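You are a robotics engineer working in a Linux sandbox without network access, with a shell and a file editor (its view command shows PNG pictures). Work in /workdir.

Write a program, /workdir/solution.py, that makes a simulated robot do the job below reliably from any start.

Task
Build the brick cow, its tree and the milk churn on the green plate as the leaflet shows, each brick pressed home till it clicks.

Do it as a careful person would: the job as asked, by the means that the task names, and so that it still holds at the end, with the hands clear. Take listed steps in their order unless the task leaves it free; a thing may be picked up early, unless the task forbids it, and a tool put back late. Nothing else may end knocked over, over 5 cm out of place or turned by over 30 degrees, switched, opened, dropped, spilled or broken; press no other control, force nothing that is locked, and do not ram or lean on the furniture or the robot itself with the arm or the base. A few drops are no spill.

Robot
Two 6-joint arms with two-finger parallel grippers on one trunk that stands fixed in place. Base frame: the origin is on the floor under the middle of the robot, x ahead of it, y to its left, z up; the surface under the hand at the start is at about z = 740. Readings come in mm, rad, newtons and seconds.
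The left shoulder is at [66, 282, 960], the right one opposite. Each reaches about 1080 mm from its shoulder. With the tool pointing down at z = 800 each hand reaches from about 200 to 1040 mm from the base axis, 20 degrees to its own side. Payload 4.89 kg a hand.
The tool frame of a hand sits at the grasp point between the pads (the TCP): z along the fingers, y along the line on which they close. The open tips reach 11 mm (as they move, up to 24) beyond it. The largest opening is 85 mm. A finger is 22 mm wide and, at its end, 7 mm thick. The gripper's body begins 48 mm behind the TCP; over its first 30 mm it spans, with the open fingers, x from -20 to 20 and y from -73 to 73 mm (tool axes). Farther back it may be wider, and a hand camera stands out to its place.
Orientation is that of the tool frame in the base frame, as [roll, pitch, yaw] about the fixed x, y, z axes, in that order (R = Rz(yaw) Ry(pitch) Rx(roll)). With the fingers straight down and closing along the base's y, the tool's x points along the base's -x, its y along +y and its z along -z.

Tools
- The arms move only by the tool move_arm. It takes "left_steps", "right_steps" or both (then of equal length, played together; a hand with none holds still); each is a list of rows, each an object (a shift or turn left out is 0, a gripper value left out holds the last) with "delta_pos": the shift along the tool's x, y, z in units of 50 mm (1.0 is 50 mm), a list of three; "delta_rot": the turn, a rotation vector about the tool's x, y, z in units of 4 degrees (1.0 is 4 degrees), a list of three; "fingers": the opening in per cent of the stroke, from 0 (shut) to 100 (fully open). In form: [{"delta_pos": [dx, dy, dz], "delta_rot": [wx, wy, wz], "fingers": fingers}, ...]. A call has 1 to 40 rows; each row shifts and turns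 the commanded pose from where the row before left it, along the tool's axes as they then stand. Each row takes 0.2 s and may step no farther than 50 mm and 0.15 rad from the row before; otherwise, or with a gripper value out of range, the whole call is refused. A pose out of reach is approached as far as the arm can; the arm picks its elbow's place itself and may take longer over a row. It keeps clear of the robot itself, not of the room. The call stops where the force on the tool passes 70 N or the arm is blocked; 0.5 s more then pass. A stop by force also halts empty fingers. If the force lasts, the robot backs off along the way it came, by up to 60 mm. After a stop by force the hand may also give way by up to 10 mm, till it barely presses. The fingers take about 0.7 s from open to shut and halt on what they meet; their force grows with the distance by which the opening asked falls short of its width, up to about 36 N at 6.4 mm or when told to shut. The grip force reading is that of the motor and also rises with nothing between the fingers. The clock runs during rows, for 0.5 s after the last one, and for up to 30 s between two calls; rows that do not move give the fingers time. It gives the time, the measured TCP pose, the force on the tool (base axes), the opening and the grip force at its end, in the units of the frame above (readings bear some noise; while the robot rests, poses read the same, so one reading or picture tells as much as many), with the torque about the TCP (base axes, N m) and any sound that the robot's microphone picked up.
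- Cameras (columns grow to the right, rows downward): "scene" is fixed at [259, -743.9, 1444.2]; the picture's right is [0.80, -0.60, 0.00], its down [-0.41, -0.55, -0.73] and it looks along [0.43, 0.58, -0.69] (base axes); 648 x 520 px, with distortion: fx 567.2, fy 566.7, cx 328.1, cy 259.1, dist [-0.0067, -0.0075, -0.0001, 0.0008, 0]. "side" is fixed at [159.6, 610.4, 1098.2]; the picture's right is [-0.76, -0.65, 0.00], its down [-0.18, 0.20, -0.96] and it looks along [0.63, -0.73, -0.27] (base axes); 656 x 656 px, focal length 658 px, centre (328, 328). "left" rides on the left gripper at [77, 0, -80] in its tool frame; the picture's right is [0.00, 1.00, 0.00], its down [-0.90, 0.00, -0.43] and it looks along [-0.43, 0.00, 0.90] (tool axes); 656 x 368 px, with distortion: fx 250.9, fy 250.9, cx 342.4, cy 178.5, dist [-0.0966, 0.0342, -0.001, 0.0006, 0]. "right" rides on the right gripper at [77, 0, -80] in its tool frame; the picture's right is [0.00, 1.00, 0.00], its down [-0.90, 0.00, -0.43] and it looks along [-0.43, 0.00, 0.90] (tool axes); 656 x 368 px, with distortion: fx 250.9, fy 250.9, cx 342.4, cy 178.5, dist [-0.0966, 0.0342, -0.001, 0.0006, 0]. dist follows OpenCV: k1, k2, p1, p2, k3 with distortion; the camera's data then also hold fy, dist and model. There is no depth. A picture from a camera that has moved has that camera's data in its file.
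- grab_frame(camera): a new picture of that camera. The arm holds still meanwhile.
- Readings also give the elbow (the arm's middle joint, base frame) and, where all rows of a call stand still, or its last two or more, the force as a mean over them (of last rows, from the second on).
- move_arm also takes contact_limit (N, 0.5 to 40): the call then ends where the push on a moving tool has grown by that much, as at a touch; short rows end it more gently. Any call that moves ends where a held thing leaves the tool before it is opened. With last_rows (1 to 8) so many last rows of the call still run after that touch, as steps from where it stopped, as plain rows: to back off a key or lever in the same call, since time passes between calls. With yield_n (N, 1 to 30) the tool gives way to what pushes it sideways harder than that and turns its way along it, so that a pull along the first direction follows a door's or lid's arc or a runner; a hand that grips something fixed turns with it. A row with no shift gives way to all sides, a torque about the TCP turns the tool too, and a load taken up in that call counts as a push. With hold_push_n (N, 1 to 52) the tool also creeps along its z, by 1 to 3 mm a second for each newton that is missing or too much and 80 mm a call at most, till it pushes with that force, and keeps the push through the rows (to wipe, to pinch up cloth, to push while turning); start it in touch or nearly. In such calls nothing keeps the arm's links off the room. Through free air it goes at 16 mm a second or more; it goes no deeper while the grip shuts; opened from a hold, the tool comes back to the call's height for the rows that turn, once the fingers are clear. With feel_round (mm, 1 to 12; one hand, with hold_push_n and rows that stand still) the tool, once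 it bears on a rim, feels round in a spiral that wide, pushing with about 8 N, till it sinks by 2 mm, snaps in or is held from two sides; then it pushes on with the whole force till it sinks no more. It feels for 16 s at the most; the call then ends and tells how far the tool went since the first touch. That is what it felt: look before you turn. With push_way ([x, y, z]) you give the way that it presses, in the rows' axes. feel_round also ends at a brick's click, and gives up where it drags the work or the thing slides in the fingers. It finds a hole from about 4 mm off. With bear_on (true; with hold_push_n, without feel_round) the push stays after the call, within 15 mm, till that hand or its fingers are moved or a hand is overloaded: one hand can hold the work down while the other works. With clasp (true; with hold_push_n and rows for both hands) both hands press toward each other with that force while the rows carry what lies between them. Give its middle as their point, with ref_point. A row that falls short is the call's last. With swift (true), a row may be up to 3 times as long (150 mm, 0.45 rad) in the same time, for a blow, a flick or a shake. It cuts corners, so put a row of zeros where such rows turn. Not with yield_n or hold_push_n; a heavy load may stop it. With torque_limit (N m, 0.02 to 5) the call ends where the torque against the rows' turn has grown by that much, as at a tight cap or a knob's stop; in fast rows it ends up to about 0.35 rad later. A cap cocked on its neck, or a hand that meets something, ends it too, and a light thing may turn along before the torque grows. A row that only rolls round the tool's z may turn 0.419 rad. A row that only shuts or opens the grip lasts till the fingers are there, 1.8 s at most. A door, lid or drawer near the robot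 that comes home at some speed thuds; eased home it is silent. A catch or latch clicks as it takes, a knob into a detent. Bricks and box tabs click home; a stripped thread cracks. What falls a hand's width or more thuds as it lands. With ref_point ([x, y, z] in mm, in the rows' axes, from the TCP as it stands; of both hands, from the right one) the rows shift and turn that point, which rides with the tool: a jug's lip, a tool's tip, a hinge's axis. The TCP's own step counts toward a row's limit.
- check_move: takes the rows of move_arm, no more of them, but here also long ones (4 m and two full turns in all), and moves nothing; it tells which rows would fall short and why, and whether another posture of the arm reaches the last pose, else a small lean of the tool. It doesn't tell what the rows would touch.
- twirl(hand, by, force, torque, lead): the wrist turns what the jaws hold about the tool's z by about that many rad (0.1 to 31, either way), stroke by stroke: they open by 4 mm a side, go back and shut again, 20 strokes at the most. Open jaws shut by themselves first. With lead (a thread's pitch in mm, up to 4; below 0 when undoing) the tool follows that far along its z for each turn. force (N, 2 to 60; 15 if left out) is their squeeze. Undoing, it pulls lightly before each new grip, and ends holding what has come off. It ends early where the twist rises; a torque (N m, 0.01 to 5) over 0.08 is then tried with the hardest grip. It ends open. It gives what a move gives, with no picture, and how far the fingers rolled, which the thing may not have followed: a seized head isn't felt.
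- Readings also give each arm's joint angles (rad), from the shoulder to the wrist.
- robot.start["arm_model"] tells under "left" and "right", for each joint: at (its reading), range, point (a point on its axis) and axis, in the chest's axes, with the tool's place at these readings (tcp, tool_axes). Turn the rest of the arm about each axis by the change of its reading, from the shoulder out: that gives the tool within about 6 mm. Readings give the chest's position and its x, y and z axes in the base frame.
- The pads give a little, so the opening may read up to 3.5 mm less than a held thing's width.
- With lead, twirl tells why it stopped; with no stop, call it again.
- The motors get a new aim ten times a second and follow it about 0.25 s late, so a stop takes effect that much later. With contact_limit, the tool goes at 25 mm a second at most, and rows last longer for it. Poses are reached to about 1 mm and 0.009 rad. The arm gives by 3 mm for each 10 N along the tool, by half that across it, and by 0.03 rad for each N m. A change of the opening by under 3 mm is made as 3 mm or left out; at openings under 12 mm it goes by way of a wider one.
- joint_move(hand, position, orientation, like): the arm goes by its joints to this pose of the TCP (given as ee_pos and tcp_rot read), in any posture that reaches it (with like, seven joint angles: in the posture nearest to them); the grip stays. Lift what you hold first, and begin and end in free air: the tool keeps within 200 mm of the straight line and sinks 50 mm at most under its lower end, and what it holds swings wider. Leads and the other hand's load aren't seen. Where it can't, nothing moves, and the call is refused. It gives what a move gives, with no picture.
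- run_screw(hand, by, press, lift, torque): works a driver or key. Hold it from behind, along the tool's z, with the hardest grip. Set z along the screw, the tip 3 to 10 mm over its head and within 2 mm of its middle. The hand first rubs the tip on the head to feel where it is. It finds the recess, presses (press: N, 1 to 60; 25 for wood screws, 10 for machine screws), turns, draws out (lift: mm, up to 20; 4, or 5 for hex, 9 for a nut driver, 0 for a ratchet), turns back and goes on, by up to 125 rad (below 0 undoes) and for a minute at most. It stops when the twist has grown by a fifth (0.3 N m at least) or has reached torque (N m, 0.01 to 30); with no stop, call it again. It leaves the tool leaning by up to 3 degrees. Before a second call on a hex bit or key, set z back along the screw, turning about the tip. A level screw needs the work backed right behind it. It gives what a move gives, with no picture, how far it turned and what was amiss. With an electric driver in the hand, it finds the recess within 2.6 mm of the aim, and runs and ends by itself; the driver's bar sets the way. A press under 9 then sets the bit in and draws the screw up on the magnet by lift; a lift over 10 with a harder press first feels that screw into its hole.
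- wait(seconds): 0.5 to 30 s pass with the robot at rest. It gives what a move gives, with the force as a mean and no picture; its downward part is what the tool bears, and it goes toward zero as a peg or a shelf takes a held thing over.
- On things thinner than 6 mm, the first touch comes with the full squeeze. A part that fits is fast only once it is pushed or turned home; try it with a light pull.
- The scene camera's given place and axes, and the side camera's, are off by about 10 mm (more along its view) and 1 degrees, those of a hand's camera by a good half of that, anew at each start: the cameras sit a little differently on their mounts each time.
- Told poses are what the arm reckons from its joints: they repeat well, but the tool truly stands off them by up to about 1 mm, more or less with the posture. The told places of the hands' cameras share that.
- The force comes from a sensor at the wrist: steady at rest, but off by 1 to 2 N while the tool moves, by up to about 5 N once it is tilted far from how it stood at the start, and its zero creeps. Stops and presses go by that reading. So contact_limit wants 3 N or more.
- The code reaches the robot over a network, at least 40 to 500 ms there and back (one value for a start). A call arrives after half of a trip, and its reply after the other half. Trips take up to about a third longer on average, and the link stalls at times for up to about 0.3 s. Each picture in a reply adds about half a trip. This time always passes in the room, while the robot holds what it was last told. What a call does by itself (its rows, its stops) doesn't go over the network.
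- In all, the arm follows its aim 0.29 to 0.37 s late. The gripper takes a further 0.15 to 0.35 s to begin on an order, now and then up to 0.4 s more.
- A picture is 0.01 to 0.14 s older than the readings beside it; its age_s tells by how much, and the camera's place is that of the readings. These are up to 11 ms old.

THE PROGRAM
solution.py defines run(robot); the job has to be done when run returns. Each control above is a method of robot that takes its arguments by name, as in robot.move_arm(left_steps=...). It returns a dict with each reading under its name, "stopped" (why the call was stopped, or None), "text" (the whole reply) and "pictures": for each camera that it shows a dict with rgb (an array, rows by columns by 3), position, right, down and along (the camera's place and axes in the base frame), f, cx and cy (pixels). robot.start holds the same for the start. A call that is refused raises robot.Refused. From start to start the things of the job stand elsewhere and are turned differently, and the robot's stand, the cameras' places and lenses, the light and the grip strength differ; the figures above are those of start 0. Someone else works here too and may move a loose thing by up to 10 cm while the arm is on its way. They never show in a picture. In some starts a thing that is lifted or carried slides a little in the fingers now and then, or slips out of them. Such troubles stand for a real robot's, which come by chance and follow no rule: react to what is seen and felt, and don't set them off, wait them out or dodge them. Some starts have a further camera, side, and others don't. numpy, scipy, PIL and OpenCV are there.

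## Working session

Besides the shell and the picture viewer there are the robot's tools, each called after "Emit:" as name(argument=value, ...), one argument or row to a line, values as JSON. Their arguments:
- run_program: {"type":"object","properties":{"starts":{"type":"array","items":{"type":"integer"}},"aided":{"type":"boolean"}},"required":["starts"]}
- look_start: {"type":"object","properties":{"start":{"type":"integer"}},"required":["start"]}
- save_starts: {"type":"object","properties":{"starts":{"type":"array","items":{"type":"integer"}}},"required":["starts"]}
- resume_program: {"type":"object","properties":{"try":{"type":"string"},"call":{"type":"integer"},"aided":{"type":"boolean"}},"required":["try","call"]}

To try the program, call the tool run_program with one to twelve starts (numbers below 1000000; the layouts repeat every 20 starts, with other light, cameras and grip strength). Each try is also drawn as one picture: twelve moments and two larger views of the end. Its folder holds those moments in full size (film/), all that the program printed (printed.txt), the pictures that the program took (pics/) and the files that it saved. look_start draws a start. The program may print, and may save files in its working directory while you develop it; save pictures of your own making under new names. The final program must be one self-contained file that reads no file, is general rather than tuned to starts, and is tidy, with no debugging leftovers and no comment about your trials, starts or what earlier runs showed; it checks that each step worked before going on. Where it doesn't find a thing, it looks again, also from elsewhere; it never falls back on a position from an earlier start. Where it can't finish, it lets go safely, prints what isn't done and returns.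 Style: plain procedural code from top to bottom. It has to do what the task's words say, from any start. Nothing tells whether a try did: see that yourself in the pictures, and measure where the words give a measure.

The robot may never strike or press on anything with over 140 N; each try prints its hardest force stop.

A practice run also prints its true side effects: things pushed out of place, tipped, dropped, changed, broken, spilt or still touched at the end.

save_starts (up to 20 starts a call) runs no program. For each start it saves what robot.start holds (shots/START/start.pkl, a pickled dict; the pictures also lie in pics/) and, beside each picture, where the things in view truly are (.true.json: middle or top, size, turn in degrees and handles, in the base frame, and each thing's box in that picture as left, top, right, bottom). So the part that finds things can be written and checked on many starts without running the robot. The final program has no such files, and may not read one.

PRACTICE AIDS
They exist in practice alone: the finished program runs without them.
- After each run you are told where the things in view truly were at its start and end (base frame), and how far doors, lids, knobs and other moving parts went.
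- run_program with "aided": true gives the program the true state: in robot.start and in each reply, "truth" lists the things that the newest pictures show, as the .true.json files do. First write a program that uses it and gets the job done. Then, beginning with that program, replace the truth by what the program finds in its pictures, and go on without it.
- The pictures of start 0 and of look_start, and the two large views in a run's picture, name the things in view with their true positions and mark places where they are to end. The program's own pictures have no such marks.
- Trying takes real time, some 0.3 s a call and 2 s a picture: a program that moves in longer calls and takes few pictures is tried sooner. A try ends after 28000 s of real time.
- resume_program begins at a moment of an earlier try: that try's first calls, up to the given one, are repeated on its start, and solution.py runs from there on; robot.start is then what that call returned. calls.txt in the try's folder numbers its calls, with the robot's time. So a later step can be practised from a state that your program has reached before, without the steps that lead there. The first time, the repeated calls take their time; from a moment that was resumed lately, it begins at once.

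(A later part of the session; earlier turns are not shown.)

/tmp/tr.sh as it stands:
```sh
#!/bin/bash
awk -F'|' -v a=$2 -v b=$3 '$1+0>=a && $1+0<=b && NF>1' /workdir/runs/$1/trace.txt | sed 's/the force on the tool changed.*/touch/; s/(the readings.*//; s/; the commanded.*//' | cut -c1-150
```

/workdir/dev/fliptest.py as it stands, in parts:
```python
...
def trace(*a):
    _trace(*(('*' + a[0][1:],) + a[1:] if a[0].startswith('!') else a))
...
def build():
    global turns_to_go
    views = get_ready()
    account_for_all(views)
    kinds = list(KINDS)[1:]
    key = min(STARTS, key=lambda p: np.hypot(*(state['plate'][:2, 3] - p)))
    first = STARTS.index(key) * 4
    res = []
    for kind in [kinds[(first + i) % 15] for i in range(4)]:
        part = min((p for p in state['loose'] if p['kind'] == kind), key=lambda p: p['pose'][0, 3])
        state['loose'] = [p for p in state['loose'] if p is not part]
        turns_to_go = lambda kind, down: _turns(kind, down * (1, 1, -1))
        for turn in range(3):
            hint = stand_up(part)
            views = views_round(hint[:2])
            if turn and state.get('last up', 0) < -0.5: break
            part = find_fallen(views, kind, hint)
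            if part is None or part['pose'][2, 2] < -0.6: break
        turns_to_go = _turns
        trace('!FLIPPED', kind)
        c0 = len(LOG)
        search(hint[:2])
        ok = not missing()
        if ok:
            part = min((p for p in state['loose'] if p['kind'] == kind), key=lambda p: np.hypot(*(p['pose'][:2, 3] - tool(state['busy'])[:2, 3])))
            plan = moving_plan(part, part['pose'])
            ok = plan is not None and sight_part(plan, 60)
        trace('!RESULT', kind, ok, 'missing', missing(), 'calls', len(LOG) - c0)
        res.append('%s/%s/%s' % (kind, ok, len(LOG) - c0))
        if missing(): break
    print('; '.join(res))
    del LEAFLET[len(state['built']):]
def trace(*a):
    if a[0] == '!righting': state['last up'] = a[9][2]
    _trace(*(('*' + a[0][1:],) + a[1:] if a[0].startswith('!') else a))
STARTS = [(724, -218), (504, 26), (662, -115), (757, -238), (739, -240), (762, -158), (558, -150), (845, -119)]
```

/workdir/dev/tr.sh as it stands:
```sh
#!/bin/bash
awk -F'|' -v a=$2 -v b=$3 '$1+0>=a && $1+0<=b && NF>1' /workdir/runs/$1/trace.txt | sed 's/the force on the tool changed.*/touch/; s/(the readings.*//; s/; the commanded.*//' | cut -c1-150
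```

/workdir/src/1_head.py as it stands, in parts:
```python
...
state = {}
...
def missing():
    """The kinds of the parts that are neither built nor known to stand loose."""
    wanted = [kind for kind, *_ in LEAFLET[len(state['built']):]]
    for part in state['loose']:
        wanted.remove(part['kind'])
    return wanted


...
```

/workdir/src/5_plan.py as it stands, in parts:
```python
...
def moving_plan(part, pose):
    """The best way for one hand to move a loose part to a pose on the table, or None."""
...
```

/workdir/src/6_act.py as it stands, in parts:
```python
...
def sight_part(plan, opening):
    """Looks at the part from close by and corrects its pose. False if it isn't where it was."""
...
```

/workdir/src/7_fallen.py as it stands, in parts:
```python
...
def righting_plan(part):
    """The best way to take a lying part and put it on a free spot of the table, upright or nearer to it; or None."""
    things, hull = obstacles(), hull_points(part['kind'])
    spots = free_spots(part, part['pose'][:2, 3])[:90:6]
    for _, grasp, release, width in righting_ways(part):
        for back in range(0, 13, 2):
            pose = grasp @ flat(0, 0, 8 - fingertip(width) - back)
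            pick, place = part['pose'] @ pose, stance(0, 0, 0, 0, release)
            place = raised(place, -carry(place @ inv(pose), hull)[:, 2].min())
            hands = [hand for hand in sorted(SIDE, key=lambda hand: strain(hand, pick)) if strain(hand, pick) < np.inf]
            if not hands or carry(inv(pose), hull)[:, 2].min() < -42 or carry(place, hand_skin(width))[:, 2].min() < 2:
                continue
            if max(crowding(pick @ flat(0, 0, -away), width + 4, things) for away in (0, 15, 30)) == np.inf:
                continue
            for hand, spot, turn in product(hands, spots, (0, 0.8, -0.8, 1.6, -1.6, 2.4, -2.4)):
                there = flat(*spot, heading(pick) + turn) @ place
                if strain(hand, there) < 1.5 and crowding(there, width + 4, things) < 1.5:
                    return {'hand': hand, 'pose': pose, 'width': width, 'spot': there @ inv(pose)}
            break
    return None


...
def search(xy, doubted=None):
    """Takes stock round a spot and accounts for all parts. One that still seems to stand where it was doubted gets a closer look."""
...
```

Emit:
run_program(
  starts=[93,99,100,101,102,103,104,105],
  aided=true,
)

```text
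start 93: the program ran to its end; ended at 593 s after 366 calls; force stops 0; side effects: none; picture: runs/027_start93/film.png
truly, at the start (base frame, mm): green base plate middle [724.0, -218.0, 745.0], turned -7.0 degrees; black two-by-two brick middle [514.0, 86.0, 752.0], turned 32.0 degrees; black two-by-two brick middle [781.0, -106.0, 752.0], turned -148.0 degrees; white two-by-two brick middle [543.0, -370.0, 752.0], turned -45.0 degrees; white two-by-two brick middle [621.0, 198.0, 752.0], turned 24.0 degrees; white two-by-six brick middle [686.0, 11.0, 752.0], turned -138.0 degrees; brown two-by-two brick middle [557.0, -11.0, 752.0], turned 137.0 degrees; white two-by-two brick middle [623.0, 129.0, 752.0], turned -22.0 degrees; brown two-by-three brick middle [574.0, -177.0, 752.0], turned 22.0 degrees; white two-by-four building plate middle [710.0, 199.0, 745.0], turned -105.0 degrees; red two-by-three brick middle [568.0, -90.0, 752.0], turned 127.0 degrees; white two-by-four brick middle [834.0, -500.0, 752.0], turned -164.0 degrees; brown two-by-four brick middle [816.0, 164.0, 752.0], turned 53.0 degrees; pink two-by-two sloped brick middle [606.0, -650.0, 752.0], turned -87.0 degrees; yellow round brick middle [670.0, -331.0, 752.0], turned -119.0 degrees; yellow round brick middle [517.0, -248.0, 752.0], turned 63.0 degrees
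truly, at the end (base frame, mm): 
black 2x2/False/15; white 2x2/False/14; white 2x4/False/14; white 2x6/False/15
The cow, the tree and the churn are built.
calls 367 real s 309

start 99: the program ran to its end; ended at 835 s after 502 calls; force stops 0; side effects: none; picture: runs/027_start99/film.png
truly, at the start (base frame, mm): green base plate middle [504.0, 26.0, 745.0], turned -1.0 degrees; black two-by-two brick middle [656.0, 133.0, 752.0], turned -105.0 degrees; black two-by-two brick middle [559.0, -203.0, 752.0], turned 172.0 degrees; white two-by-two brick middle [682.0, -294.0, 752.0], turned -87.0 degrees; white two-by-two brick middle [511.0, 426.0, 752.0], turned 124.0 degrees; white two-by-six brick middle [760.0, 89.0, 752.0], turned -123.0 degrees; brown two-by-two brick middle [553.0, 227.0, 752.0], turned 5.0 degrees; white two-by-two brick middle [530.0, 294.0, 752.0], turned -42.0 degrees; brown two-by-three brick middle [544.0, 148.0, 752.0], turned -43.0 degrees; white two-by-four building plate middle [713.0, -79.0, 745.0], turned 42.0 degrees; red two-by-three brick middle [607.0, -118.0, 752.0], turned 162.0 degrees; white two-by-four brick middle [481.0, -91.0, 752.0], turned -89.0 degrees; brown two-by-four brick middle [768.0, 222.0, 752.0], turned -48.0 degrees; pink two-by-two sloped brick middle [528.0, -344.0, 752.0], turned -125.0 degrees; yellow round brick middle [495.0, -163.0, 752.0], turned -151.0 degrees; yellow round brick middle [526.0, -397.0, 752.0], turned 3.0 degrees
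truly, at the end (base frame, mm): green base plate middle [504.0, 26.0, 745.0], turned -1.0 degrees; black two-by-two brick middle [656.0, 133.0, 752.0], turned -105.0 degrees; black two-by-two brick middle [559.0, -203.0, 752.0], turned 172.0 degrees; white two-by-two brick middle [682.0, -294.0, 752.0], turned -87.0 degrees; white two-by-two brick middle [511.0, 426.0, 752.0], turned 124.0 degrees; white two-by-six brick middle [760.0, 89.0, 752.0], turned -123.0 degrees; brown two-by-two brick middle [553.0, 227.0, 752.0], turned 5.0 degrees; white two-by-two brick middle [530.0, 294.0, 752.0], turned -42.0 degrees; brown two-by-three brick middle [544.0, 148.0, 752.0], turned -43.0 degrees; white two-by-four building plate middle [683.0, -41.0, 772.0], turned -148.0 degrees; red two-by-three brick middle [607.0, -118.0, 752.0], turned 162.0 degrees; white two-by-four brick middle [481.0, -91.0, 752.0], turned -89.0 degrees; brown two-by-four brick middle [768.0, 222.0, 752.0], turned -48.0 degrees; pink two-by-two sloped brick middle [528.0, -344.0, 752.0], turned -125.0 degrees; yellow round brick middle [495.0, -163.0, 752.0], turned -151.0 degrees; yellow round brick middle [526.0, -397.0, 752.0], turned 3.0 degrees
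white 2x4 plate/False/362
The cow, the tree and the churn are built.
calls 503 real s 448

start 100: the program ran to its end; ended at 771 s after 497 calls; force stops 0; side effects: none; picture: runs/027_start100/film.png
truly, at the start (base frame, mm): green base plate middle [662.0, -116.0, 745.0], turned 34.0 degrees; black two-by-two brick middle [726.0, 323.0, 752.0], turned -10.0 degrees; black two-by-two brick middle [663.0, -407.0, 752.0], turned -46.0 degrees; white two-by-two brick middle [694.0, -486.0, 752.0], turned 137.0 degrees; white two-by-two brick middle [917.0, 185.0, 752.0], turned 135.0 degrees; white two-by-six brick middle [937.0, 48.0, 752.0], turned 92.0 degrees; brown two-by-two brick middle [727.0, 46.0, 752.0], turned 88.0 degrees; white two-by-two brick middle [590.0, 152.0, 752.0], turned -167.0 degrees; brown two-by-three brick middle [675.0, 220.0, 752.0], turned 168.0 degrees; white two-by-four building plate middle [803.0, 44.0, 745.0], turned -130.0 degrees; red two-by-three brick middle [637.0, 55.0, 752.0], turned 40.0 degrees; white two-by-four brick middle [661.0, -343.0, 752.0], turned -171.0 degrees; brown two-by-four brick middle [829.0, 183.0, 752.0], turned 179.0 degrees; pink two-by-two sloped brick middle [626.0, -562.0, 752.0], turned 172.0 degrees; yellow round brick middle [570.0, -513.0, 752.0], turned 98.0 degrees; yellow round brick middle [720.0, -266.0, 752.0], turned 82.0 degrees
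truly, at the end (base frame, mm): green base plate middle [662.0, -116.0, 745.0], turned 34.0 degrees; black two-by-two brick middle [726.0, 323.0, 752.0], turned -10.0 degrees; black two-by-two brick middle [663.0, -407.0, 752.0], turned -46.0 degrees; white two-by-two brick middle [694.0, -486.0, 752.0], turned 137.0 degrees; white two-by-two brick middle [917.0, 185.0, 752.0], turned 135.0 degrees; white two-by-six brick middle [937.0, 48.0, 752.0], turned 92.0 degrees; brown two-by-two brick middle [727.0, 46.0, 752.0], turned 88.0 degrees; white two-by-two brick middle [590.0, 152.0, 752.0], turned -167.0 degrees; brown two-by-three brick middle [675.0, 220.0, 752.0], turned 168.0 degrees; white two-by-four building plate middle [803.0, 44.0, 745.0], turned -130.0 degrees; red two-by-three brick middle [649.0, 78.0, 752.0], turned -140.0 degrees; white two-by-four brick middle [662.0, -342.0, 752.0], turned -171.0 degrees; brown two-by-four brick middle [829.0, 183.0, 752.0], turned 179.0 degrees; pink two-by-two sloped brick middle [610.0, -558.0, 752.0], turned -142.0 degrees; yellow round brick middle [587.0, -453.0, 752.0], turned -119.0 degrees; yellow round brick middle [720.0, -266.0, 752.0], turned 82.0 degrees
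brown round/True/82; red 2x3/False/15; pink slope/True/48; yellow round/False/14
The cow, the tree and the churn are built.
calls 498 real s 404

start 101: the program ran to its end; ended at 762 s after 464 calls; force stops 0; side effects: none; picture: runs/027_start101/film.png
truly, at the start (base frame, mm): green base plate middle [757.0, -238.0, 745.0], turned -7.0 degrees; black two-by-two brick middle [842.0, 182.0, 752.0], turned 177.0 degrees; black two-by-two brick middle [734.0, -591.0, 752.0], turned -116.0 degrees; white two-by-two brick middle [608.0, -173.0, 752.0], turned 91.0 degrees; white two-by-two brick middle [547.0, 126.0, 752.0], turned -177.0 degrees; white two-by-six brick middle [687.0, 190.0, 752.0], turned -93.0 degrees; brown two-by-two brick middle [566.0, 208.0, 752.0], turned 122.0 degrees; white two-by-two brick middle [819.0, 80.0, 752.0], turned -118.0 degrees; brown two-by-three brick middle [541.0, -53.0, 752.0], turned -41.0 degrees; white two-by-four building plate middle [523.0, -156.0, 745.0], turned -87.0 degrees; red two-by-three brick middle [694.0, 41.0, 752.0], turned -20.0 degrees; white two-by-four brick middle [538.0, -470.0, 752.0], turned -89.0 degrees; brown two-by-four brick middle [616.0, 381.0, 752.0], turned -73.0 degrees; pink two-by-two sloped brick middle [516.0, -379.0, 752.0], turned -148.0 degrees; yellow round brick middle [717.0, -347.0, 752.0], turned 152.0 degrees; yellow round brick middle [683.0, -365.0, 752.0], turned 88.0 degrees
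truly, at the end (base frame, mm): green base plate middle [757.0, -238.0, 745.0], turned -7.0 degrees; black two-by-two brick middle [842.0, 182.0, 752.0], turned 177.0 degrees; black two-by-two brick middle [744.0, -544.0, 752.0], turned 59.0 degrees; white two-by-two brick middle [608.0, -173.0, 752.0], turned 91.0 degrees; white two-by-two brick middle [547.0, 126.0, 752.0], turned -177.0 degrees; white two-by-six brick middle [687.0, 190.0, 752.0], turned -93.0 degrees; brown two-by-two brick middle [566.0, 208.0, 752.0], turned 122.0 degrees; white two-by-two brick middle [819.0, 80.0, 752.0], turned -118.0 degrees; brown two-by-three brick middle [541.0, -53.0, 752.0], turned -41.0 degrees; white two-by-four building plate middle [523.0, -156.0, 745.0], turned -87.0 degrees; red two-by-three brick middle [694.0, 41.0, 752.0], turned -20.0 degrees; white two-by-four brick middle [538.0, -470.0, 752.0], turned -89.0 degrees; brown two-by-four brick middle [616.0, 381.0, 752.0], turned -73.0 degrees; pink two-by-two sloped brick middle [516.0, -379.0, 752.0], turned -148.0 degrees; yellow round brick middle [717.0, -347.0, 752.0], turned 152.0 degrees; yellow round brick middle [683.0, -365.0, 752.0], turned 88.0 degrees
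grey round/True/83; lime 4x4 plate/False/15; lime 2x2/False/14; black 2x2/False/14
The cow, the tree and the churn are built.
calls 465 real s 393

start 102: the program ran to its end; ended at 822 s after 460 calls; force stops 0; side effects: none; picture: runs/027_start102/film.png
truly, at the start (base frame, mm): green base plate middle [739.0, -240.0, 745.0], turned 5.0 degrees; black two-by-two brick middle [533.0, -205.0, 752.0], turned 116.0 degrees; black two-by-two brick middle [473.0, -107.0, 752.0], turned 135.0 degrees; white two-by-two brick middle [772.0, -89.0, 752.0], turned 75.0 degrees; white two-by-two brick middle [703.0, -8.0, 752.0], turned 46.0 degrees; white two-by-six brick middle [592.0, 134.0, 752.0], turned 64.0 degrees; brown two-by-two brick middle [650.0, 281.0, 752.0], turned -30.0 degrees; white two-by-two brick middle [501.0, 333.0, 752.0], turned -142.0 degrees; brown two-by-three brick middle [488.0, 50.0, 752.0], turned 133.0 degrees; white two-by-four building plate middle [572.0, -90.0, 745.0], turned 139.0 degrees; red two-by-three brick middle [670.0, -125.0, 752.0], turned 93.0 degrees; white two-by-four brick middle [577.0, -576.0, 752.0], turned 67.0 degrees; brown two-by-four brick middle [775.0, 191.0, 752.0], turned 127.0 degrees; pink two-by-two sloped brick middle [521.0, -280.0, 752.0], turned -26.0 degrees; yellow round brick middle [497.0, -366.0, 752.0], turned 156.0 degrees; yellow round brick middle [748.0, -612.0, 752.0], turned -85.0 degrees
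truly, at the end (base frame, mm): 
white 2x2/True/49; white 2x4/False/14; white 2x6/False/15; white 2x4 plate/False/83
The cow, the tree and the churn are built.
calls 461 real s 417

start 103: the program ran to its end; ended at 1184 s after 640 calls; force stops 0; side effects: none; picture: runs/027_start103/film.png
truly, at the start (base frame, mm): green base plate middle [762.0, -158.0, 745.0], turned -93.0 degrees; black two-by-two brick middle [646.0, -135.0, 752.0], turned -118.0 degrees; black two-by-two brick middle [642.0, -304.0, 752.0], turned 130.0 degrees; white two-by-two brick middle [878.0, -377.0, 752.0], turned 23.0 degrees; white two-by-two brick middle [816.0, 83.0, 752.0], turned -141.0 degrees; white two-by-six brick middle [871.0, 302.0, 752.0], turned -167.0 degrees; brown two-by-two brick middle [892.0, 137.0, 752.0], turned 177.0 degrees; white two-by-two brick middle [922.0, 47.0, 752.0], turned -25.0 degrees; brown two-by-three brick middle [635.0, 47.0, 752.0], turned 73.0 degrees; white two-by-four building plate middle [631.0, 157.0, 745.0], turned -54.0 degrees; red two-by-three brick middle [731.0, 14.0, 752.0], turned -2.0 degrees; white two-by-four brick middle [828.0, -577.0, 752.0], turned 51.0 degrees; brown two-by-four brick middle [734.0, 316.0, 752.0], turned 74.0 degrees; pink two-by-two sloped brick middle [625.0, -230.0, 752.0], turned 80.0 degrees; yellow round brick middle [891.0, -326.0, 752.0], turned -152.0 degrees; yellow round brick middle [731.0, -575.0, 752.0], turned 155.0 degrees
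truly, at the end (base frame, mm): green base plate middle [762.0, -158.0, 745.0], turned -93.0 degrees; black two-by-two brick middle [646.0, -135.0, 752.0], turned -118.0 degrees; black two-by-two brick middle [642.0, -304.0, 752.0], turned 130.0 degrees; white two-by-two brick middle [878.0, -377.0, 752.0], turned 23.0 degrees; white two-by-two brick middle [817.0, 84.0, 752.0], turned -142.0 degrees; white two-by-six brick middle [871.0, 302.0, 752.0], turned -167.0 degrees; brown two-by-two brick middle [910.0, 157.0, 752.0], turned -55.0 degrees; white two-by-two brick middle [922.0, 47.0, 752.0], turned -25.0 degrees; brown two-by-three brick middle [642.0, 61.0, 752.0], turned 76.0 degrees; white two-by-four building plate middle [631.0, 157.0, 745.0], turned -54.0 degrees; red two-by-three brick middle [731.0, 14.0, 752.0], turned -2.0 degrees; white two-by-four brick middle [828.0, -577.0, 752.0], turned 51.0 degrees; brown two-by-four brick middle [745.0, 322.0, 752.0], turned 74.0 degrees; pink two-by-two sloped brick middle [625.0, -230.0, 752.0], turned 80.0 degrees; yellow round brick middle [891.0, -326.0, 752.0], turned -152.0 degrees; yellow round brick middle [731.0, -575.0, 752.0], turned 155.0 degrees
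brown 2x2/True/84; brown 2x3/True/83; brown 2x4/True/82; brown round/True/82
The cow, the tree and the churn are built.
calls 641 real s 557

start 104: the program ran to its end; ended at 826 s after 470 calls; force stops 0; side effects: none; picture: runs/027_start104/film.png
truly, at the start (base frame, mm): green base plate middle [558.0, -151.0, 745.0], turned -89.0 degrees; black two-by-two brick middle [698.0, -210.0, 752.0], turned 148.0 degrees; black two-by-two brick middle [451.0, -384.0, 752.0], turned -39.0 degrees; white two-by-two brick middle [427.0, -81.0, 752.0], turned 155.0 degrees; white two-by-two brick middle [675.0, -148.0, 752.0], turned -173.0 degrees; white two-by-six brick middle [495.0, 224.0, 752.0], turned 81.0 degrees; brown two-by-two brick middle [684.0, -11.0, 752.0], turned -132.0 degrees; white two-by-two brick middle [630.0, 69.0, 752.0], turned -178.0 degrees; brown two-by-three brick middle [693.0, 216.0, 752.0], turned -9.0 degrees; white two-by-four building plate middle [435.0, 388.0, 745.0], turned -142.0 degrees; red two-by-three brick middle [485.0, 47.0, 752.0], turned 178.0 degrees; white two-by-four brick middle [631.0, -324.0, 752.0], turned -10.0 degrees; brown two-by-four brick middle [518.0, 350.0, 752.0], turned 118.0 degrees; pink two-by-two sloped brick middle [599.0, -465.0, 752.0], turned 134.0 degrees; yellow round brick middle [531.0, -295.0, 752.0], turned 142.0 degrees; yellow round brick middle [589.0, -592.0, 752.0], turned 85.0 degrees
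truly, at the end (base frame, mm): green base plate middle [558.0, -151.0, 745.0], turned -89.0 degrees; black two-by-two brick middle [698.0, -210.0, 752.0], turned 148.0 degrees; black two-by-two brick middle [451.0, -384.0, 752.0], turned -39.0 degrees; white two-by-two brick middle [427.0, -81.0, 752.0], turned 155.0 degrees; white two-by-two brick middle [675.0, -148.0, 752.0], turned -173.0 degrees; white two-by-six brick middle [495.0, 224.0, 752.0], turned 81.0 degrees; brown two-by-two brick middle [684.0, -11.0, 752.0], turned -132.0 degrees; white two-by-two brick middle [630.0, 69.0, 752.0], turned -178.0 degrees; brown two-by-three brick middle [693.0, 216.0, 752.0], turned -9.0 degrees; white two-by-four building plate middle [435.0, 388.0, 745.0], turned -142.0 degrees; red two-by-three brick middle [453.0, 57.0, 752.0], turned -44.0 degrees; white two-by-four brick middle [631.0, -324.0, 752.0], turned -10.0 degrees; brown two-by-four brick middle [518.0, 350.0, 752.0], turned 118.0 degrees; pink two-by-two sloped brick middle [590.0, -481.0, 752.0], turned -135.0 degrees; yellow round brick middle [550.0, -314.0, 752.0], turned 110.0 degrees; yellow round brick middle [589.0, -592.0, 752.0], turned 85.0 degrees
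red 2x3/False/15; pink slope/True/48; yellow round/False/14; grey round/True/83
The cow, the tree and the churn are built.
calls 471 real s 413

start 105: the program ran to its end; ended at 998 s after 570 calls; force stops 0; side effects: none; picture: runs/027_start105/film.png
truly, at the start (base frame, mm): green base plate middle [845.0, -119.0, 745.0], turned -117.0 degrees; black two-by-two brick middle [707.0, -11.0, 752.0], turned 95.0 degrees; black two-by-two brick middle [820.0, -315.0, 752.0], turned 153.0 degrees; white two-by-two brick middle [757.0, -601.0, 752.0], turned -29.0 degrees; white two-by-two brick middle [672.0, 285.0, 752.0], turned -172.0 degrees; white two-by-six brick middle [960.0, 198.0, 752.0], turned -4.0 degrees; brown two-by-two brick middle [758.0, 78.0, 752.0], turned -80.0 degrees; white two-by-two brick middle [815.0, 126.0, 752.0], turned -14.0 degrees; brown two-by-three brick middle [817.0, 245.0, 752.0], turned 65.0 degrees; white two-by-four building plate middle [836.0, 378.0, 745.0], turned 107.0 degrees; red two-by-three brick middle [894.0, 92.0, 752.0], turned 53.0 degrees; white two-by-four brick middle [742.0, -305.0, 752.0], turned 5.0 degrees; brown two-by-four brick middle [646.0, 111.0, 752.0], turned -33.0 degrees; pink two-by-two sloped brick middle [888.0, -270.0, 752.0], turned -111.0 degrees; yellow round brick middle [674.0, -456.0, 752.0], turned -172.0 degrees; yellow round brick middle [723.0, -460.0, 752.0], turned -91.0 degrees
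truly, at the end (base frame, mm): 
lime 4x4 plate/False/219; lime 2x2/False/14; black 2x2/False/14; white 2x2/False/14
The cow, the tree and the churn are built.
calls 571 real s 488
```

```bash
cd /workdir; grep -h '\*\|truth\|reached\|pinched\|set down\|reply\|stock' runs/027_start99/trace.txt | cut -c1-190 | head -90
```

```text
81|96 stock 20 20 of 20 []
81|96 *righting left width 31.80 approach [0.54 0.46 -0.71] release [-0.54 -0.46 -0.71] up [0.76 0.65 -0.00] at [701.07 -85.99 771.53]
85|121 reached [0.65 -0.39 -0.05 -0.01 0.09 0.22]
86|123 pinched 31.60
89|132 reply None stopped in row 13 (left hand): the force on the tool changed by as much as 
89|132 set down [-0.19 -0.69 -1.01 -0.46 -0.03 -0.02] [-0.60 -0.50 1.90]
104|149 *voted white 2x4 plate [704.00 -82.00 775.63] 2.53
116|168 truth white two-by-four building plate [705.0, -82.0, 772.0] yaw -140.00 tilt 90 time 0.96
116|168 *lying white 2x4 plate [700.00 -82.00 799.63] 1.73 misfit 10.22 centre [705.37 -81.56 771.04] up [0.75 0.66 0.03] x [-0.04 -0.00 1.00]
116|168 *righting left width 31.80 approach [0.54 0.45 -0.71] release [-0.38 -0.33 -0.87] up [0.22 0.19 -0.96] at [692.31 -76.76 758.25]
119|176 reached [-0.26 -0.42 0.29 -0.03 0.23 -0.01]
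120|178 pinched 31.60
123|186 set down [1.16 0.61 1.23 0.07 -0.02 -0.23] [-0.30 -0.70 1.90]
138|204 *FLIPPED white 2x4 plate
138|204 *search [693.00 -76.15]
150|214 stock 0 19 of 20 ['white 2x4 plate']
150|214 *voted white 2x4 plate [712.00 -66.00 743.63] 5.29
162|233 truth white two-by-four building plate [695.0, -75.0, 745.0] yaw -139.00 tilt 180 time 1.21
162|233 *lying white 2x4 plate [680.00 -86.00 743.63] 9.11 misfit 5.46 centre [695.21 -75.04 744.67] up [-0.06 0.04 -1.00] x [0.75 0.66 -0.02]
162|233 *righting right width 63.80 approach [0.32 -0.39 -0.87] release [-0.47 0.53 -0.71] up [-0.65 0.74 -0.19] at [694.23 -63.39 756.45]
166|250 reached [-0.32 0.28 -0.68 0.02 0.14 0.10]
167|252 pinched 63.60
170|260 reply None stopped in row 13 (right hand): the force on the tool changed by as much as
170|260 set down [0.05 0.08 0.15 0.05 -0.21 0.08] [-0.10 -0.30 2.20]
185|279 stock 0 19 of 20 ['white 2x4 plate']
185|279 *voted white 2x4 plate [684.00 -50.00 743.63] 3.94
197|299 truth white two-by-four building plate [683.0, -50.0, 745.0] yaw -140.00 tilt 180 time 1.00
197|299 *lying white 2x4 plate [668.00 -62.00 743.63] 7.90 misfit 5.58 centre [682.84 -49.83 744.71] up [-0.06 -0.01 -1.00] x [0.77 0.64 -0.05]
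197|299 *righting left width 31.80 approach [-0.02 0.02 -1.00] release [-0.00 -0.00 -1.00] up [-0.04 -0.03 -1.00] at [700.22 -49.82 752.00]
201|313 reached [0.14 -0.45 0.25 -0.24 -0.12 -0.27]
202|315 pinched 31.60
205|321 set down [-0.20 0.09 1.59 0.32 0.12 0.24] [0.60 -0.50 1.50]
220|339 stock 0 19 of 20 ['white 2x4 plate']
220|339 *voted white 2x4 plate [716.00 -42.00 743.63] 5.05
232|358 truth white two-by-four building plate [700.0, -50.0, 745.0] yaw -141.00 tilt 180 time 1.14
232|358 *lying white 2x4 plate [692.00 -54.00 743.63] 9.05 misfit 5.44 centre [699.75 -50.19 744.66] up [-0.06 0.03 -1.00] x [0.78 0.63 -0.03]
232|358 *righting right width 63.80 approach [0.30 -0.40 -0.87] release [-0.44 0.55 -0.71] up [-0.62 0.76 -0.20] at [694.48 -43.17 756.47]
236|374 reached [0.67 0.23 0.22 -0.23 -0.31 -0.09]
237|376 pinched 63.60
240|384 reply None stopped in row 13 (right hand): the force on the tool changed by as much as
240|384 set down [0.63 0.56 0.54 -0.15 0.19 -0.06] [0.20 -0.30 3.00]
255|401 stock 0 19 of 20 ['white 2x4 plate']
255|401 *voted white 2x4 plate [700.00 -22.00 743.63] 4.15
267|421 truth white two-by-four building plate [684.0, -31.0, 745.0] yaw -143.00 tilt 180 time 1.04
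267|421 *lying white 2x4 plate [668.00 -42.00 743.63] 8.25 misfit 6.00 centre [684.08 -30.54 744.72] up [-0.05 0.01 -1.00] x [0.80 0.60 -0.04]
267|421 *righting left width 31.80 approach [-0.02 0.03 -1.00] release [-0.00 -0.00 -1.00] up [-0.03 -0.02 -1.00] at [700.16 -29.88 751.55]
271|435 reached [0.12 -0.63 -0.23 0.13 0.23 -0.02]
272|437 pinched 31.60
275|444 set down [0.68 -0.24 0.33 -0.09 -0.11 -0.02] [0.40 0.10 3.00]
290|461 stock 0 19 of 20 ['white 2x4 plate']
290|461 *voted white 2x4 plate [716.00 -22.00 743.63] 5.09
302|480 truth white two-by-four building plate [700.0, -30.0, 745.0] yaw -143.00 tilt 180 time 2.00
302|480 *lying white 2x4 plate [696.00 -30.00 743.63] 9.26 misfit 5.32 centre [700.20 -29.63 744.63] up [-0.06 0.05 -1.00] x [0.80 0.60 -0.02]
302|480 *righting right width 63.80 approach [0.29 -0.41 -0.87] release [-0.42 0.57 -0.71] up [-0.59 0.79 -0.18] at [694.74 -22.98 756.43]
306|496 reached [-0.20 -0.04 0.03 0.01 -0.20 0.03]
307|498 pinched 63.60
310|507 reply None stopped in row 13 (right hand): the force on the tool changed by as much as
310|507 set down [-0.04 -0.04 0.27 -0.19 0.08 -0.28] [-0.30 -0.70 2.70]
325|523 stock 0 19 of 20 ['white 2x4 plate']
325|523 *voted white 2x4 plate [700.00 2.00 743.63] 4.68
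337|543 truth white two-by-four building plate [684.0, -8.0, 745.0] yaw -145.00 tilt 180 time 0.91
337|543 *lying white 2x4 plate [700.00 2.00 743.63] 8.09 misfit 5.51 centre [684.13 -7.86 744.92] up [-0.06 -0.00 -1.00] x [0.82 0.57 -0.05]
337|543 *righting left width 31.80 approach [-0.02 0.03 -1.00] release [-0.00 -0.00 -1.00] up [-0.04 -0.03 -1.00] at [700.22 -29.85 751.89]
341|557 reached [-0.00 0.02 -0.26 -0.17 0.51 -0.05]
342|559 pinched 31.60
345|566 set down [-0.39 -0.15 0.48 -0.21 0.00 -0.15] [0.30 -0.60 3.70]
360|583 stock 0 19 of 20 ['white 2x4 plate']
360|583 *voted white 2x4 plate [716.00 -22.00 743.63] 5.11
372|602 truth white two-by-four building plate [699.0, -30.0, 745.0] yaw -145.00 tilt 180 time 0.91
372|602 *lying white 2x4 plate [692.00 -34.00 743.63] 9.37 misfit 5.37 centre [699.51 -30.00 744.76] up [-0.07 0.05 -1.00] x [0.82 0.57 -0.02]
372|602 *righting right width 63.80 approach [0.27 -0.42 -0.87] release [-0.40 0.58 -0.71] up [-0.56 0.81 -0.18] at [694.99 -22.81 756.42]
376|617 reached [-0.02 0.13 -0.06 0.14 -0.20 0.21]
377|619 pinched 63.60
380|628 reply None stopped in row 13 (right hand): the force on the tool changed by as much as
380|628 set down [-0.06 -0.17 0.29 0.22 -0.03 0.19] [0.40 -0.10 3.20]
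395|645 stock 0 19 of 20 ['white 2x4 plate']
395|645 *voted white 2x4 plate [700.00 2.00 743.63] 4.75
407|664 truth white two-by-four building plate [685.0, -8.0, 745.0] yaw -146.00 tilt 180 time 1.30
407|664 *lying white 2x4 plate [696.00 -2.00 743.63] 8.16 misfit 5.73 centre [684.97 -7.36 744.78] up [-0.05 -0.00 -1.00] x [0.83 0.55 -0.04]
407|664 *righting left width 31.80 approach [-0.02 0.02 -1.00] release [-0.00 -0.00 -1.00] up [-0.04 -0.02 -1.00] at [700.20 -29.87 751.77]
411|679 reached [0.56 0.13 0.40 -0.07 -0.28 0.19]
412|680 pinched 31.60
415|687 set down [-0.53 0.25 1.35 -0.09 -0.11 0.07] [0.10 -0.20 2.50]
430|704 stock 0 19 of 20 ['white 2x4 plate']
430|704 *voted white 2x4 plate [716.00 -22.00 743.63] 5.11
442|723 truth white two-by-four building plate [699.0, -31.0, 745.0] yaw -146.00 tilt 180 time 0.91
442|723 *lying white 2x4 plate [692.00 -34.00 743.63] 9.28 misfit 5.88 centre [699.24 -30.59 744.69] up [-0.07 0.05 -1.00] x [0.83 0.55 -0.03]
442|723 *righting right width 63.80 approach [0.26 -0.43 -0.87] release [-0.39 0.59 -0.71] up [-0.54 0.82 -0.18] at [695.15 -22.69 756.43]
446|740 reached [-0.47 0.29 0.18 0.21 -0.42 -0.10]
447|742 pinched 63.60
```

```bash
cd /workdir; grep -h '\*\|truth\|reached\|pinched\|set down\|reply\|stock' runs/027_start105/trace.txt | cut -c1-190 | head -60; echo; dev/tr.sh 027_start102 330 470 | grep -h '\*\|truth\|reached\|pinched\|set down\|reply\|stock\|sight'
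```

```text
81|114 stock 20 20 of 20 []
81|114 *righting right width 63.80 approach [-0.32 -0.63 -0.71] release [0.32 0.63 -0.71] up [-0.45 -0.89 -0.00] at [669.36 -91.22 771.34]
84|136 reached [0.28 0.47 -0.25 0.01 0.09 -0.21]
85|138 pinched 63.60
88|147 reply None stopped in row 13 (right hand): the force on the tool changed by as much as
88|147 set down [-1.40 0.18 -0.89 0.19 -0.09 -0.13] [-0.20 1.50 1.30]
103|166 *voted lime 4x4 plate [664.00 -94.00 767.44] 3.42
115|187 truth black two-by-two brick [707.0, -11.0, 752.0] yaw 95.00 tilt 0 time 1.05
115|187 *lying lime 4x4 plate [660.00 -90.00 771.44] 8.83 misfit 6.34 centre [667.50 -95.97 770.96] up [-0.45 -0.89 -0.01] x [0.89 -0.45 0.01]
115|187 *righting right width 63.80 approach [-0.31 -0.64 -0.71] release [0.22 0.45 -0.87] up [-0.11 -0.22 -0.97] at [663.72 -102.54 757.01]
118|199 reached [-0.06 0.23 0.41 0.17 -0.02 -0.22]
119|201 pinched 63.60
122|210 reply None stopped in row 13 (right hand): the force on the tool changed by as much as
122|210 set down [0.07 -0.09 -0.69 0.14 -0.14 0.09] [-0.20 1.10 1.10]
137|229 *FLIPPED lime 4x4 plate
137|229 *search [663.37 -103.25]
149|242 stock 0 19 of 20 ['lime 4x4 plate']
149|242 *voted lime 4x4 plate [692.00 -98.00 743.44] 4.68
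161|264 truth black two-by-two brick [707.0, -11.0, 752.0] yaw 95.00 tilt 0 time 1.02
161|264 *lying lime 4x4 plate [652.00 -82.00 743.44] 9.68 misfit 5.70 centre [663.09 -105.07 743.50] up [-0.02 0.02 -1.00] x [0.90 -0.45 -0.02]
161|264 *righting right width 63.80 approach [-0.02 0.01 -1.00] release [0.00 0.00 -1.00] up [0.00 0.01 -1.00] at [659.98 -110.03 750.54]
164|276 reached [0.02 0.34 0.58 0.04 0.00 -0.03]
165|278 pinched 63.60
168|286 set down [0.22 0.22 1.36 -0.03 0.00 -0.09] [-0.50 0.20 2.90]
183|304 stock 0 19 of 20 ['lime 4x4 plate']
183|304 *voted lime 4x4 plate [688.00 -102.00 743.44] 4.80
195|327 truth black two-by-two brick [707.0, -11.0, 752.0] yaw 95.00 tilt 0 time 1.17
195|327 *lying lime 4x4 plate [648.00 -86.00 743.44] 9.67 misfit 4.97 centre [659.87 -110.39 743.64] up [-0.02 0.02 -1.00] x [0.90 -0.44 -0.02]
195|327 *righting right width 63.80 approach [-0.02 0.01 -1.00] release [0.00 0.00 -1.00] up [0.00 0.01 -1.00] at [659.98 -110.04 750.59]
198|339 reached [0.30 0.70 0.72 0.12 -0.23 0.08]
199|341 pinched 63.60
202|349 set down [-0.49 -0.09 1.32 0.09 -0.11 0.09] [0.00 0.10 1.40]
217|367 stock 0 19 of 20 ['lime 4x4 plate']
217|367 *voted lime 4x4 plate [688.00 -102.00 743.44] 4.91
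229|390 truth black two-by-two brick [707.0, -11.0, 752.0] yaw 95.00 tilt 0 time 0.81
229|390 *lying lime 4x4 plate [648.00 -86.00 743.44] 9.72 misfit 5.06 centre [660.70 -109.51 743.43] up [-0.02 0.02 -1.00] x [0.90 -0.44 -0.02]
229|390 *righting right width 63.80 approach [-0.02 0.01 -1.00] release [0.00 0.00 -1.00] up [0.00 0.01 -1.00] at [659.98 -110.04 750.57]
232|402 reached [-0.27 -0.18 -0.60 0.23 0.17 -0.11]
233|404 pinched 63.60
236|412 set down [-0.40 -0.58 0.70 -0.21 0.11 -0.00] [-0.90 0.50 3.20]
251|430 stock 0 19 of 20 ['lime 4x4 plate']
251|430 *voted lime 4x4 plate [688.00 -102.00 743.44] 4.90
263|452 truth black two-by-two brick [707.0, -11.0, 752.0] yaw 95.00 tilt 0 time 1.05
263|452 *lying lime 4x4 plate [648.00 -86.00 743.44] 9.71 misfit 5.63 centre [660.78 -109.98 743.69] up [-0.01 0.02 -1.00] x [0.90 -0.44 -0.02]
263|452 *righting right width 63.80 approach [-0.02 0.01 -1.00] release [0.00 0.00 -1.00] up [0.00 0.01 -1.00] at [659.98 -110.04 750.57]
266|464 reached [-0.48 -0.25 -0.65 -0.10 -0.17 -0.04]
267|467 pinched 63.60
270|474 reply None stopped in row 13 (right hand): the force on the tool changed by as much as
270|474 set down [-0.05 0.36 0.10 0.02 0.17 -0.04] [-0.50 0.50 2.50]
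285|493 stock 0 19 of 20 ['lime 4x4 plate']
285|493 *voted lime 4x4 plate [688.00 -102.00 743.44] 4.70
297|515 truth black two-by-two brick [707.0, -11.0, 752.0] yaw 95.00 tilt 0 time 1.00
297|515 *lying lime 4x4 plate [648.00 -86.00 743.44] 9.70 misfit 5.41 centre [659.16 -110.16 743.52] up [-0.02 0.02 -1.00] x [0.90 -0.44 -0.03]
297|515 *righting right width 63.80 approach [-0.02 0.01 -1.00] release [0.00 0.00 -1.00] up [0.00 0.01 -1.00] at [659.99 -110.03 750.51]
300|527 reached [0.02 -0.77 0.57 0.04 -0.12 0.14]
301|530 pinched 63.60
304|537 set down [-0.18 0.31 1.03 0.09 -0.00 -0.26] [-0.90 0.50 2.60]
319|556 stock 0 19 of 20 ['lime 4x4 plate']
319|556 *voted lime 4x4 plate [688.00 -102.00 743.44] 4.83
331|579 truth black two-by-two brick [707.0, -11.0, 752.0] yaw 95.00 tilt 0 time 1.10

341|599 *voted white 2x4 plate [560.00 -78.00 776.24] 2.81
353|620 *lying white 2x4 plate [560.00 -78.00 796.24] 4.09 misfit 7.34 centre [565.16 -77.62 771.90] up [0.76 -0.65 0.02] x [-0.04 -0.01 1.00]
353|620 *righting right width 31.80 approach [0.55 -0.44 -0.71] release [-0.38 0.32 -0.87] up [0.21 -0.18 -0.96] at [552.21 -63.42 758.67]
356|634 reached [0.18 -0.32 0.11 0.11 -0.17 -0.19]
357|636 pinched 31.60
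360|645 set down [0.93 -0.33 1.14 0.12 -0.19 0.05] [-2.30 0.40 1.80]
375|666 *FLIPPED white 2x4 plate
375|666 *search [563.44 -76.17]
387|679 stock 1 19 of 20 ['white 2x6']
387|679 *voted white 2x6 [648.00 206.00 744.24] 4.55
400|708 *lying white 2x6 [640.00 190.00 760.24] 6.94 misfit 8.24 centre [627.24 164.13 752.27] up [-0.02 -0.02 -1.00] x [0.46 0.89 -0.03]
400|708 *righting left width 31.80 approach [0.32 0.63 -0.71] release [-0.33 -0.63 -0.71] up [-0.46 -0.89 0.03] at [619.15 168.38 788.13]
403|718 reached [0.40 0.41 -0.53 -0.13 0.09 -0.18]
404|719 pinched 31.60
407|729 reply None stopped in row 13 (left hand): touch
407|729 set down [0.55 0.98 0.15 -0.01 0.08 0.08] [0.60 0.00 4.70]
422|749 stock 1 19 of 20 ['white 2x6']
422|749 *voted white 2x6 [604.00 162.00 776.24] 2.62
434|771 *lying white 2x6 [608.00 162.00 804.24] 2.96 misfit 6.60 centre [614.28 156.79 788.36] up [-0.45 -0.89 -0.01] x [-0.02 0.00 1.00]
434|771 *righting left width 31.80 approach [0.33 0.63 -0.71] release [0.23 -0.67 -0.71] up [0.00 -0.01 1.00] at [624.84 155.79 740.53]
437|781 reached [0.24 0.45 0.32 -0.28 0.22 -0.23]
438|782 pinched 31.60
441|792 reply None stopped in row 13 (left hand): touch
441|792 set down [0.58 -0.12 0.22 -0.22 -0.09 -0.01] [-0.70 -1.30 3.80]
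456|811 stock 0 20 of 20 []
458|815 sight white 2x4 plate scan 0.37 fit 0.50 moved [1.77 0.09 -0.75 -0.81]
458|815 *RESULT white 2x4 plate False missing [] calls 83
```

```bash
cd /workdir; python3 - <<'E'
s=open('src/7_fallen.py').read()
s=s.replace("for back in range(0, 13, 2):","for back in (0, 2, 4, 6, 8, 10, 12, 13, 14):")
open('src/7_fallen.py','w').write(s)
d=open('dev/fliptest.py').read()
a=d.index("        ok = not missing()"); b=d.index("        trace('!RESULT'")
d=d[:a]+'''        ok = False
        for _ in range(3):
            if missing(): break
            part = min((p for p in state['loose'] if p['kind'] == kind), key=lambda p: np.hypot(*(p['pose'][:2, 3] - hint[:2])))
            plan = moving_plan(part, part['pose'])
            ok = plan is not None and sight_part(plan, 60)
            if ok: break
            search(part['pose'][:2, 3], part)
'''+d[b:]
d=d.replace("""    for kind in [kinds[(first + i) % 15] for i in range(4)]:""","""    for kind in SETS[STARTS.index(key)]:""")
d+='''
SETS = [['black 2x2', 'white 2x4', 'white 2x4 plate', 'lime 4x4 plate'], ['white 2x4 plate', 'white 2x6', 'yellow round', 'lime 2x2'],
        ['red 2x3', 'yellow round', 'lime 4x4 plate', 'white 2x2'], ['lime 4x4 plate', 'lime 2x2', 'black 2x2', 'white 2x4 plate'],
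        ['white 2x4', 'white 2x6', 'white 2x4 plate', 'pink slope'], ['white 2x2', 'black 2x2', 'lime 4x4 plate', 'yellow round'],
        ['red 2x3', 'yellow round', 'white 2x4 plate', 'white 2x6'], ['lime 4x4 plate', 'lime 2x2', 'black 2x2', 'white 2x4']]
'''
open('dev/fliptest.py','w').write(d)
E
./build.sh dev dev/fliptest.py
```

```text
1838 solution.py
```

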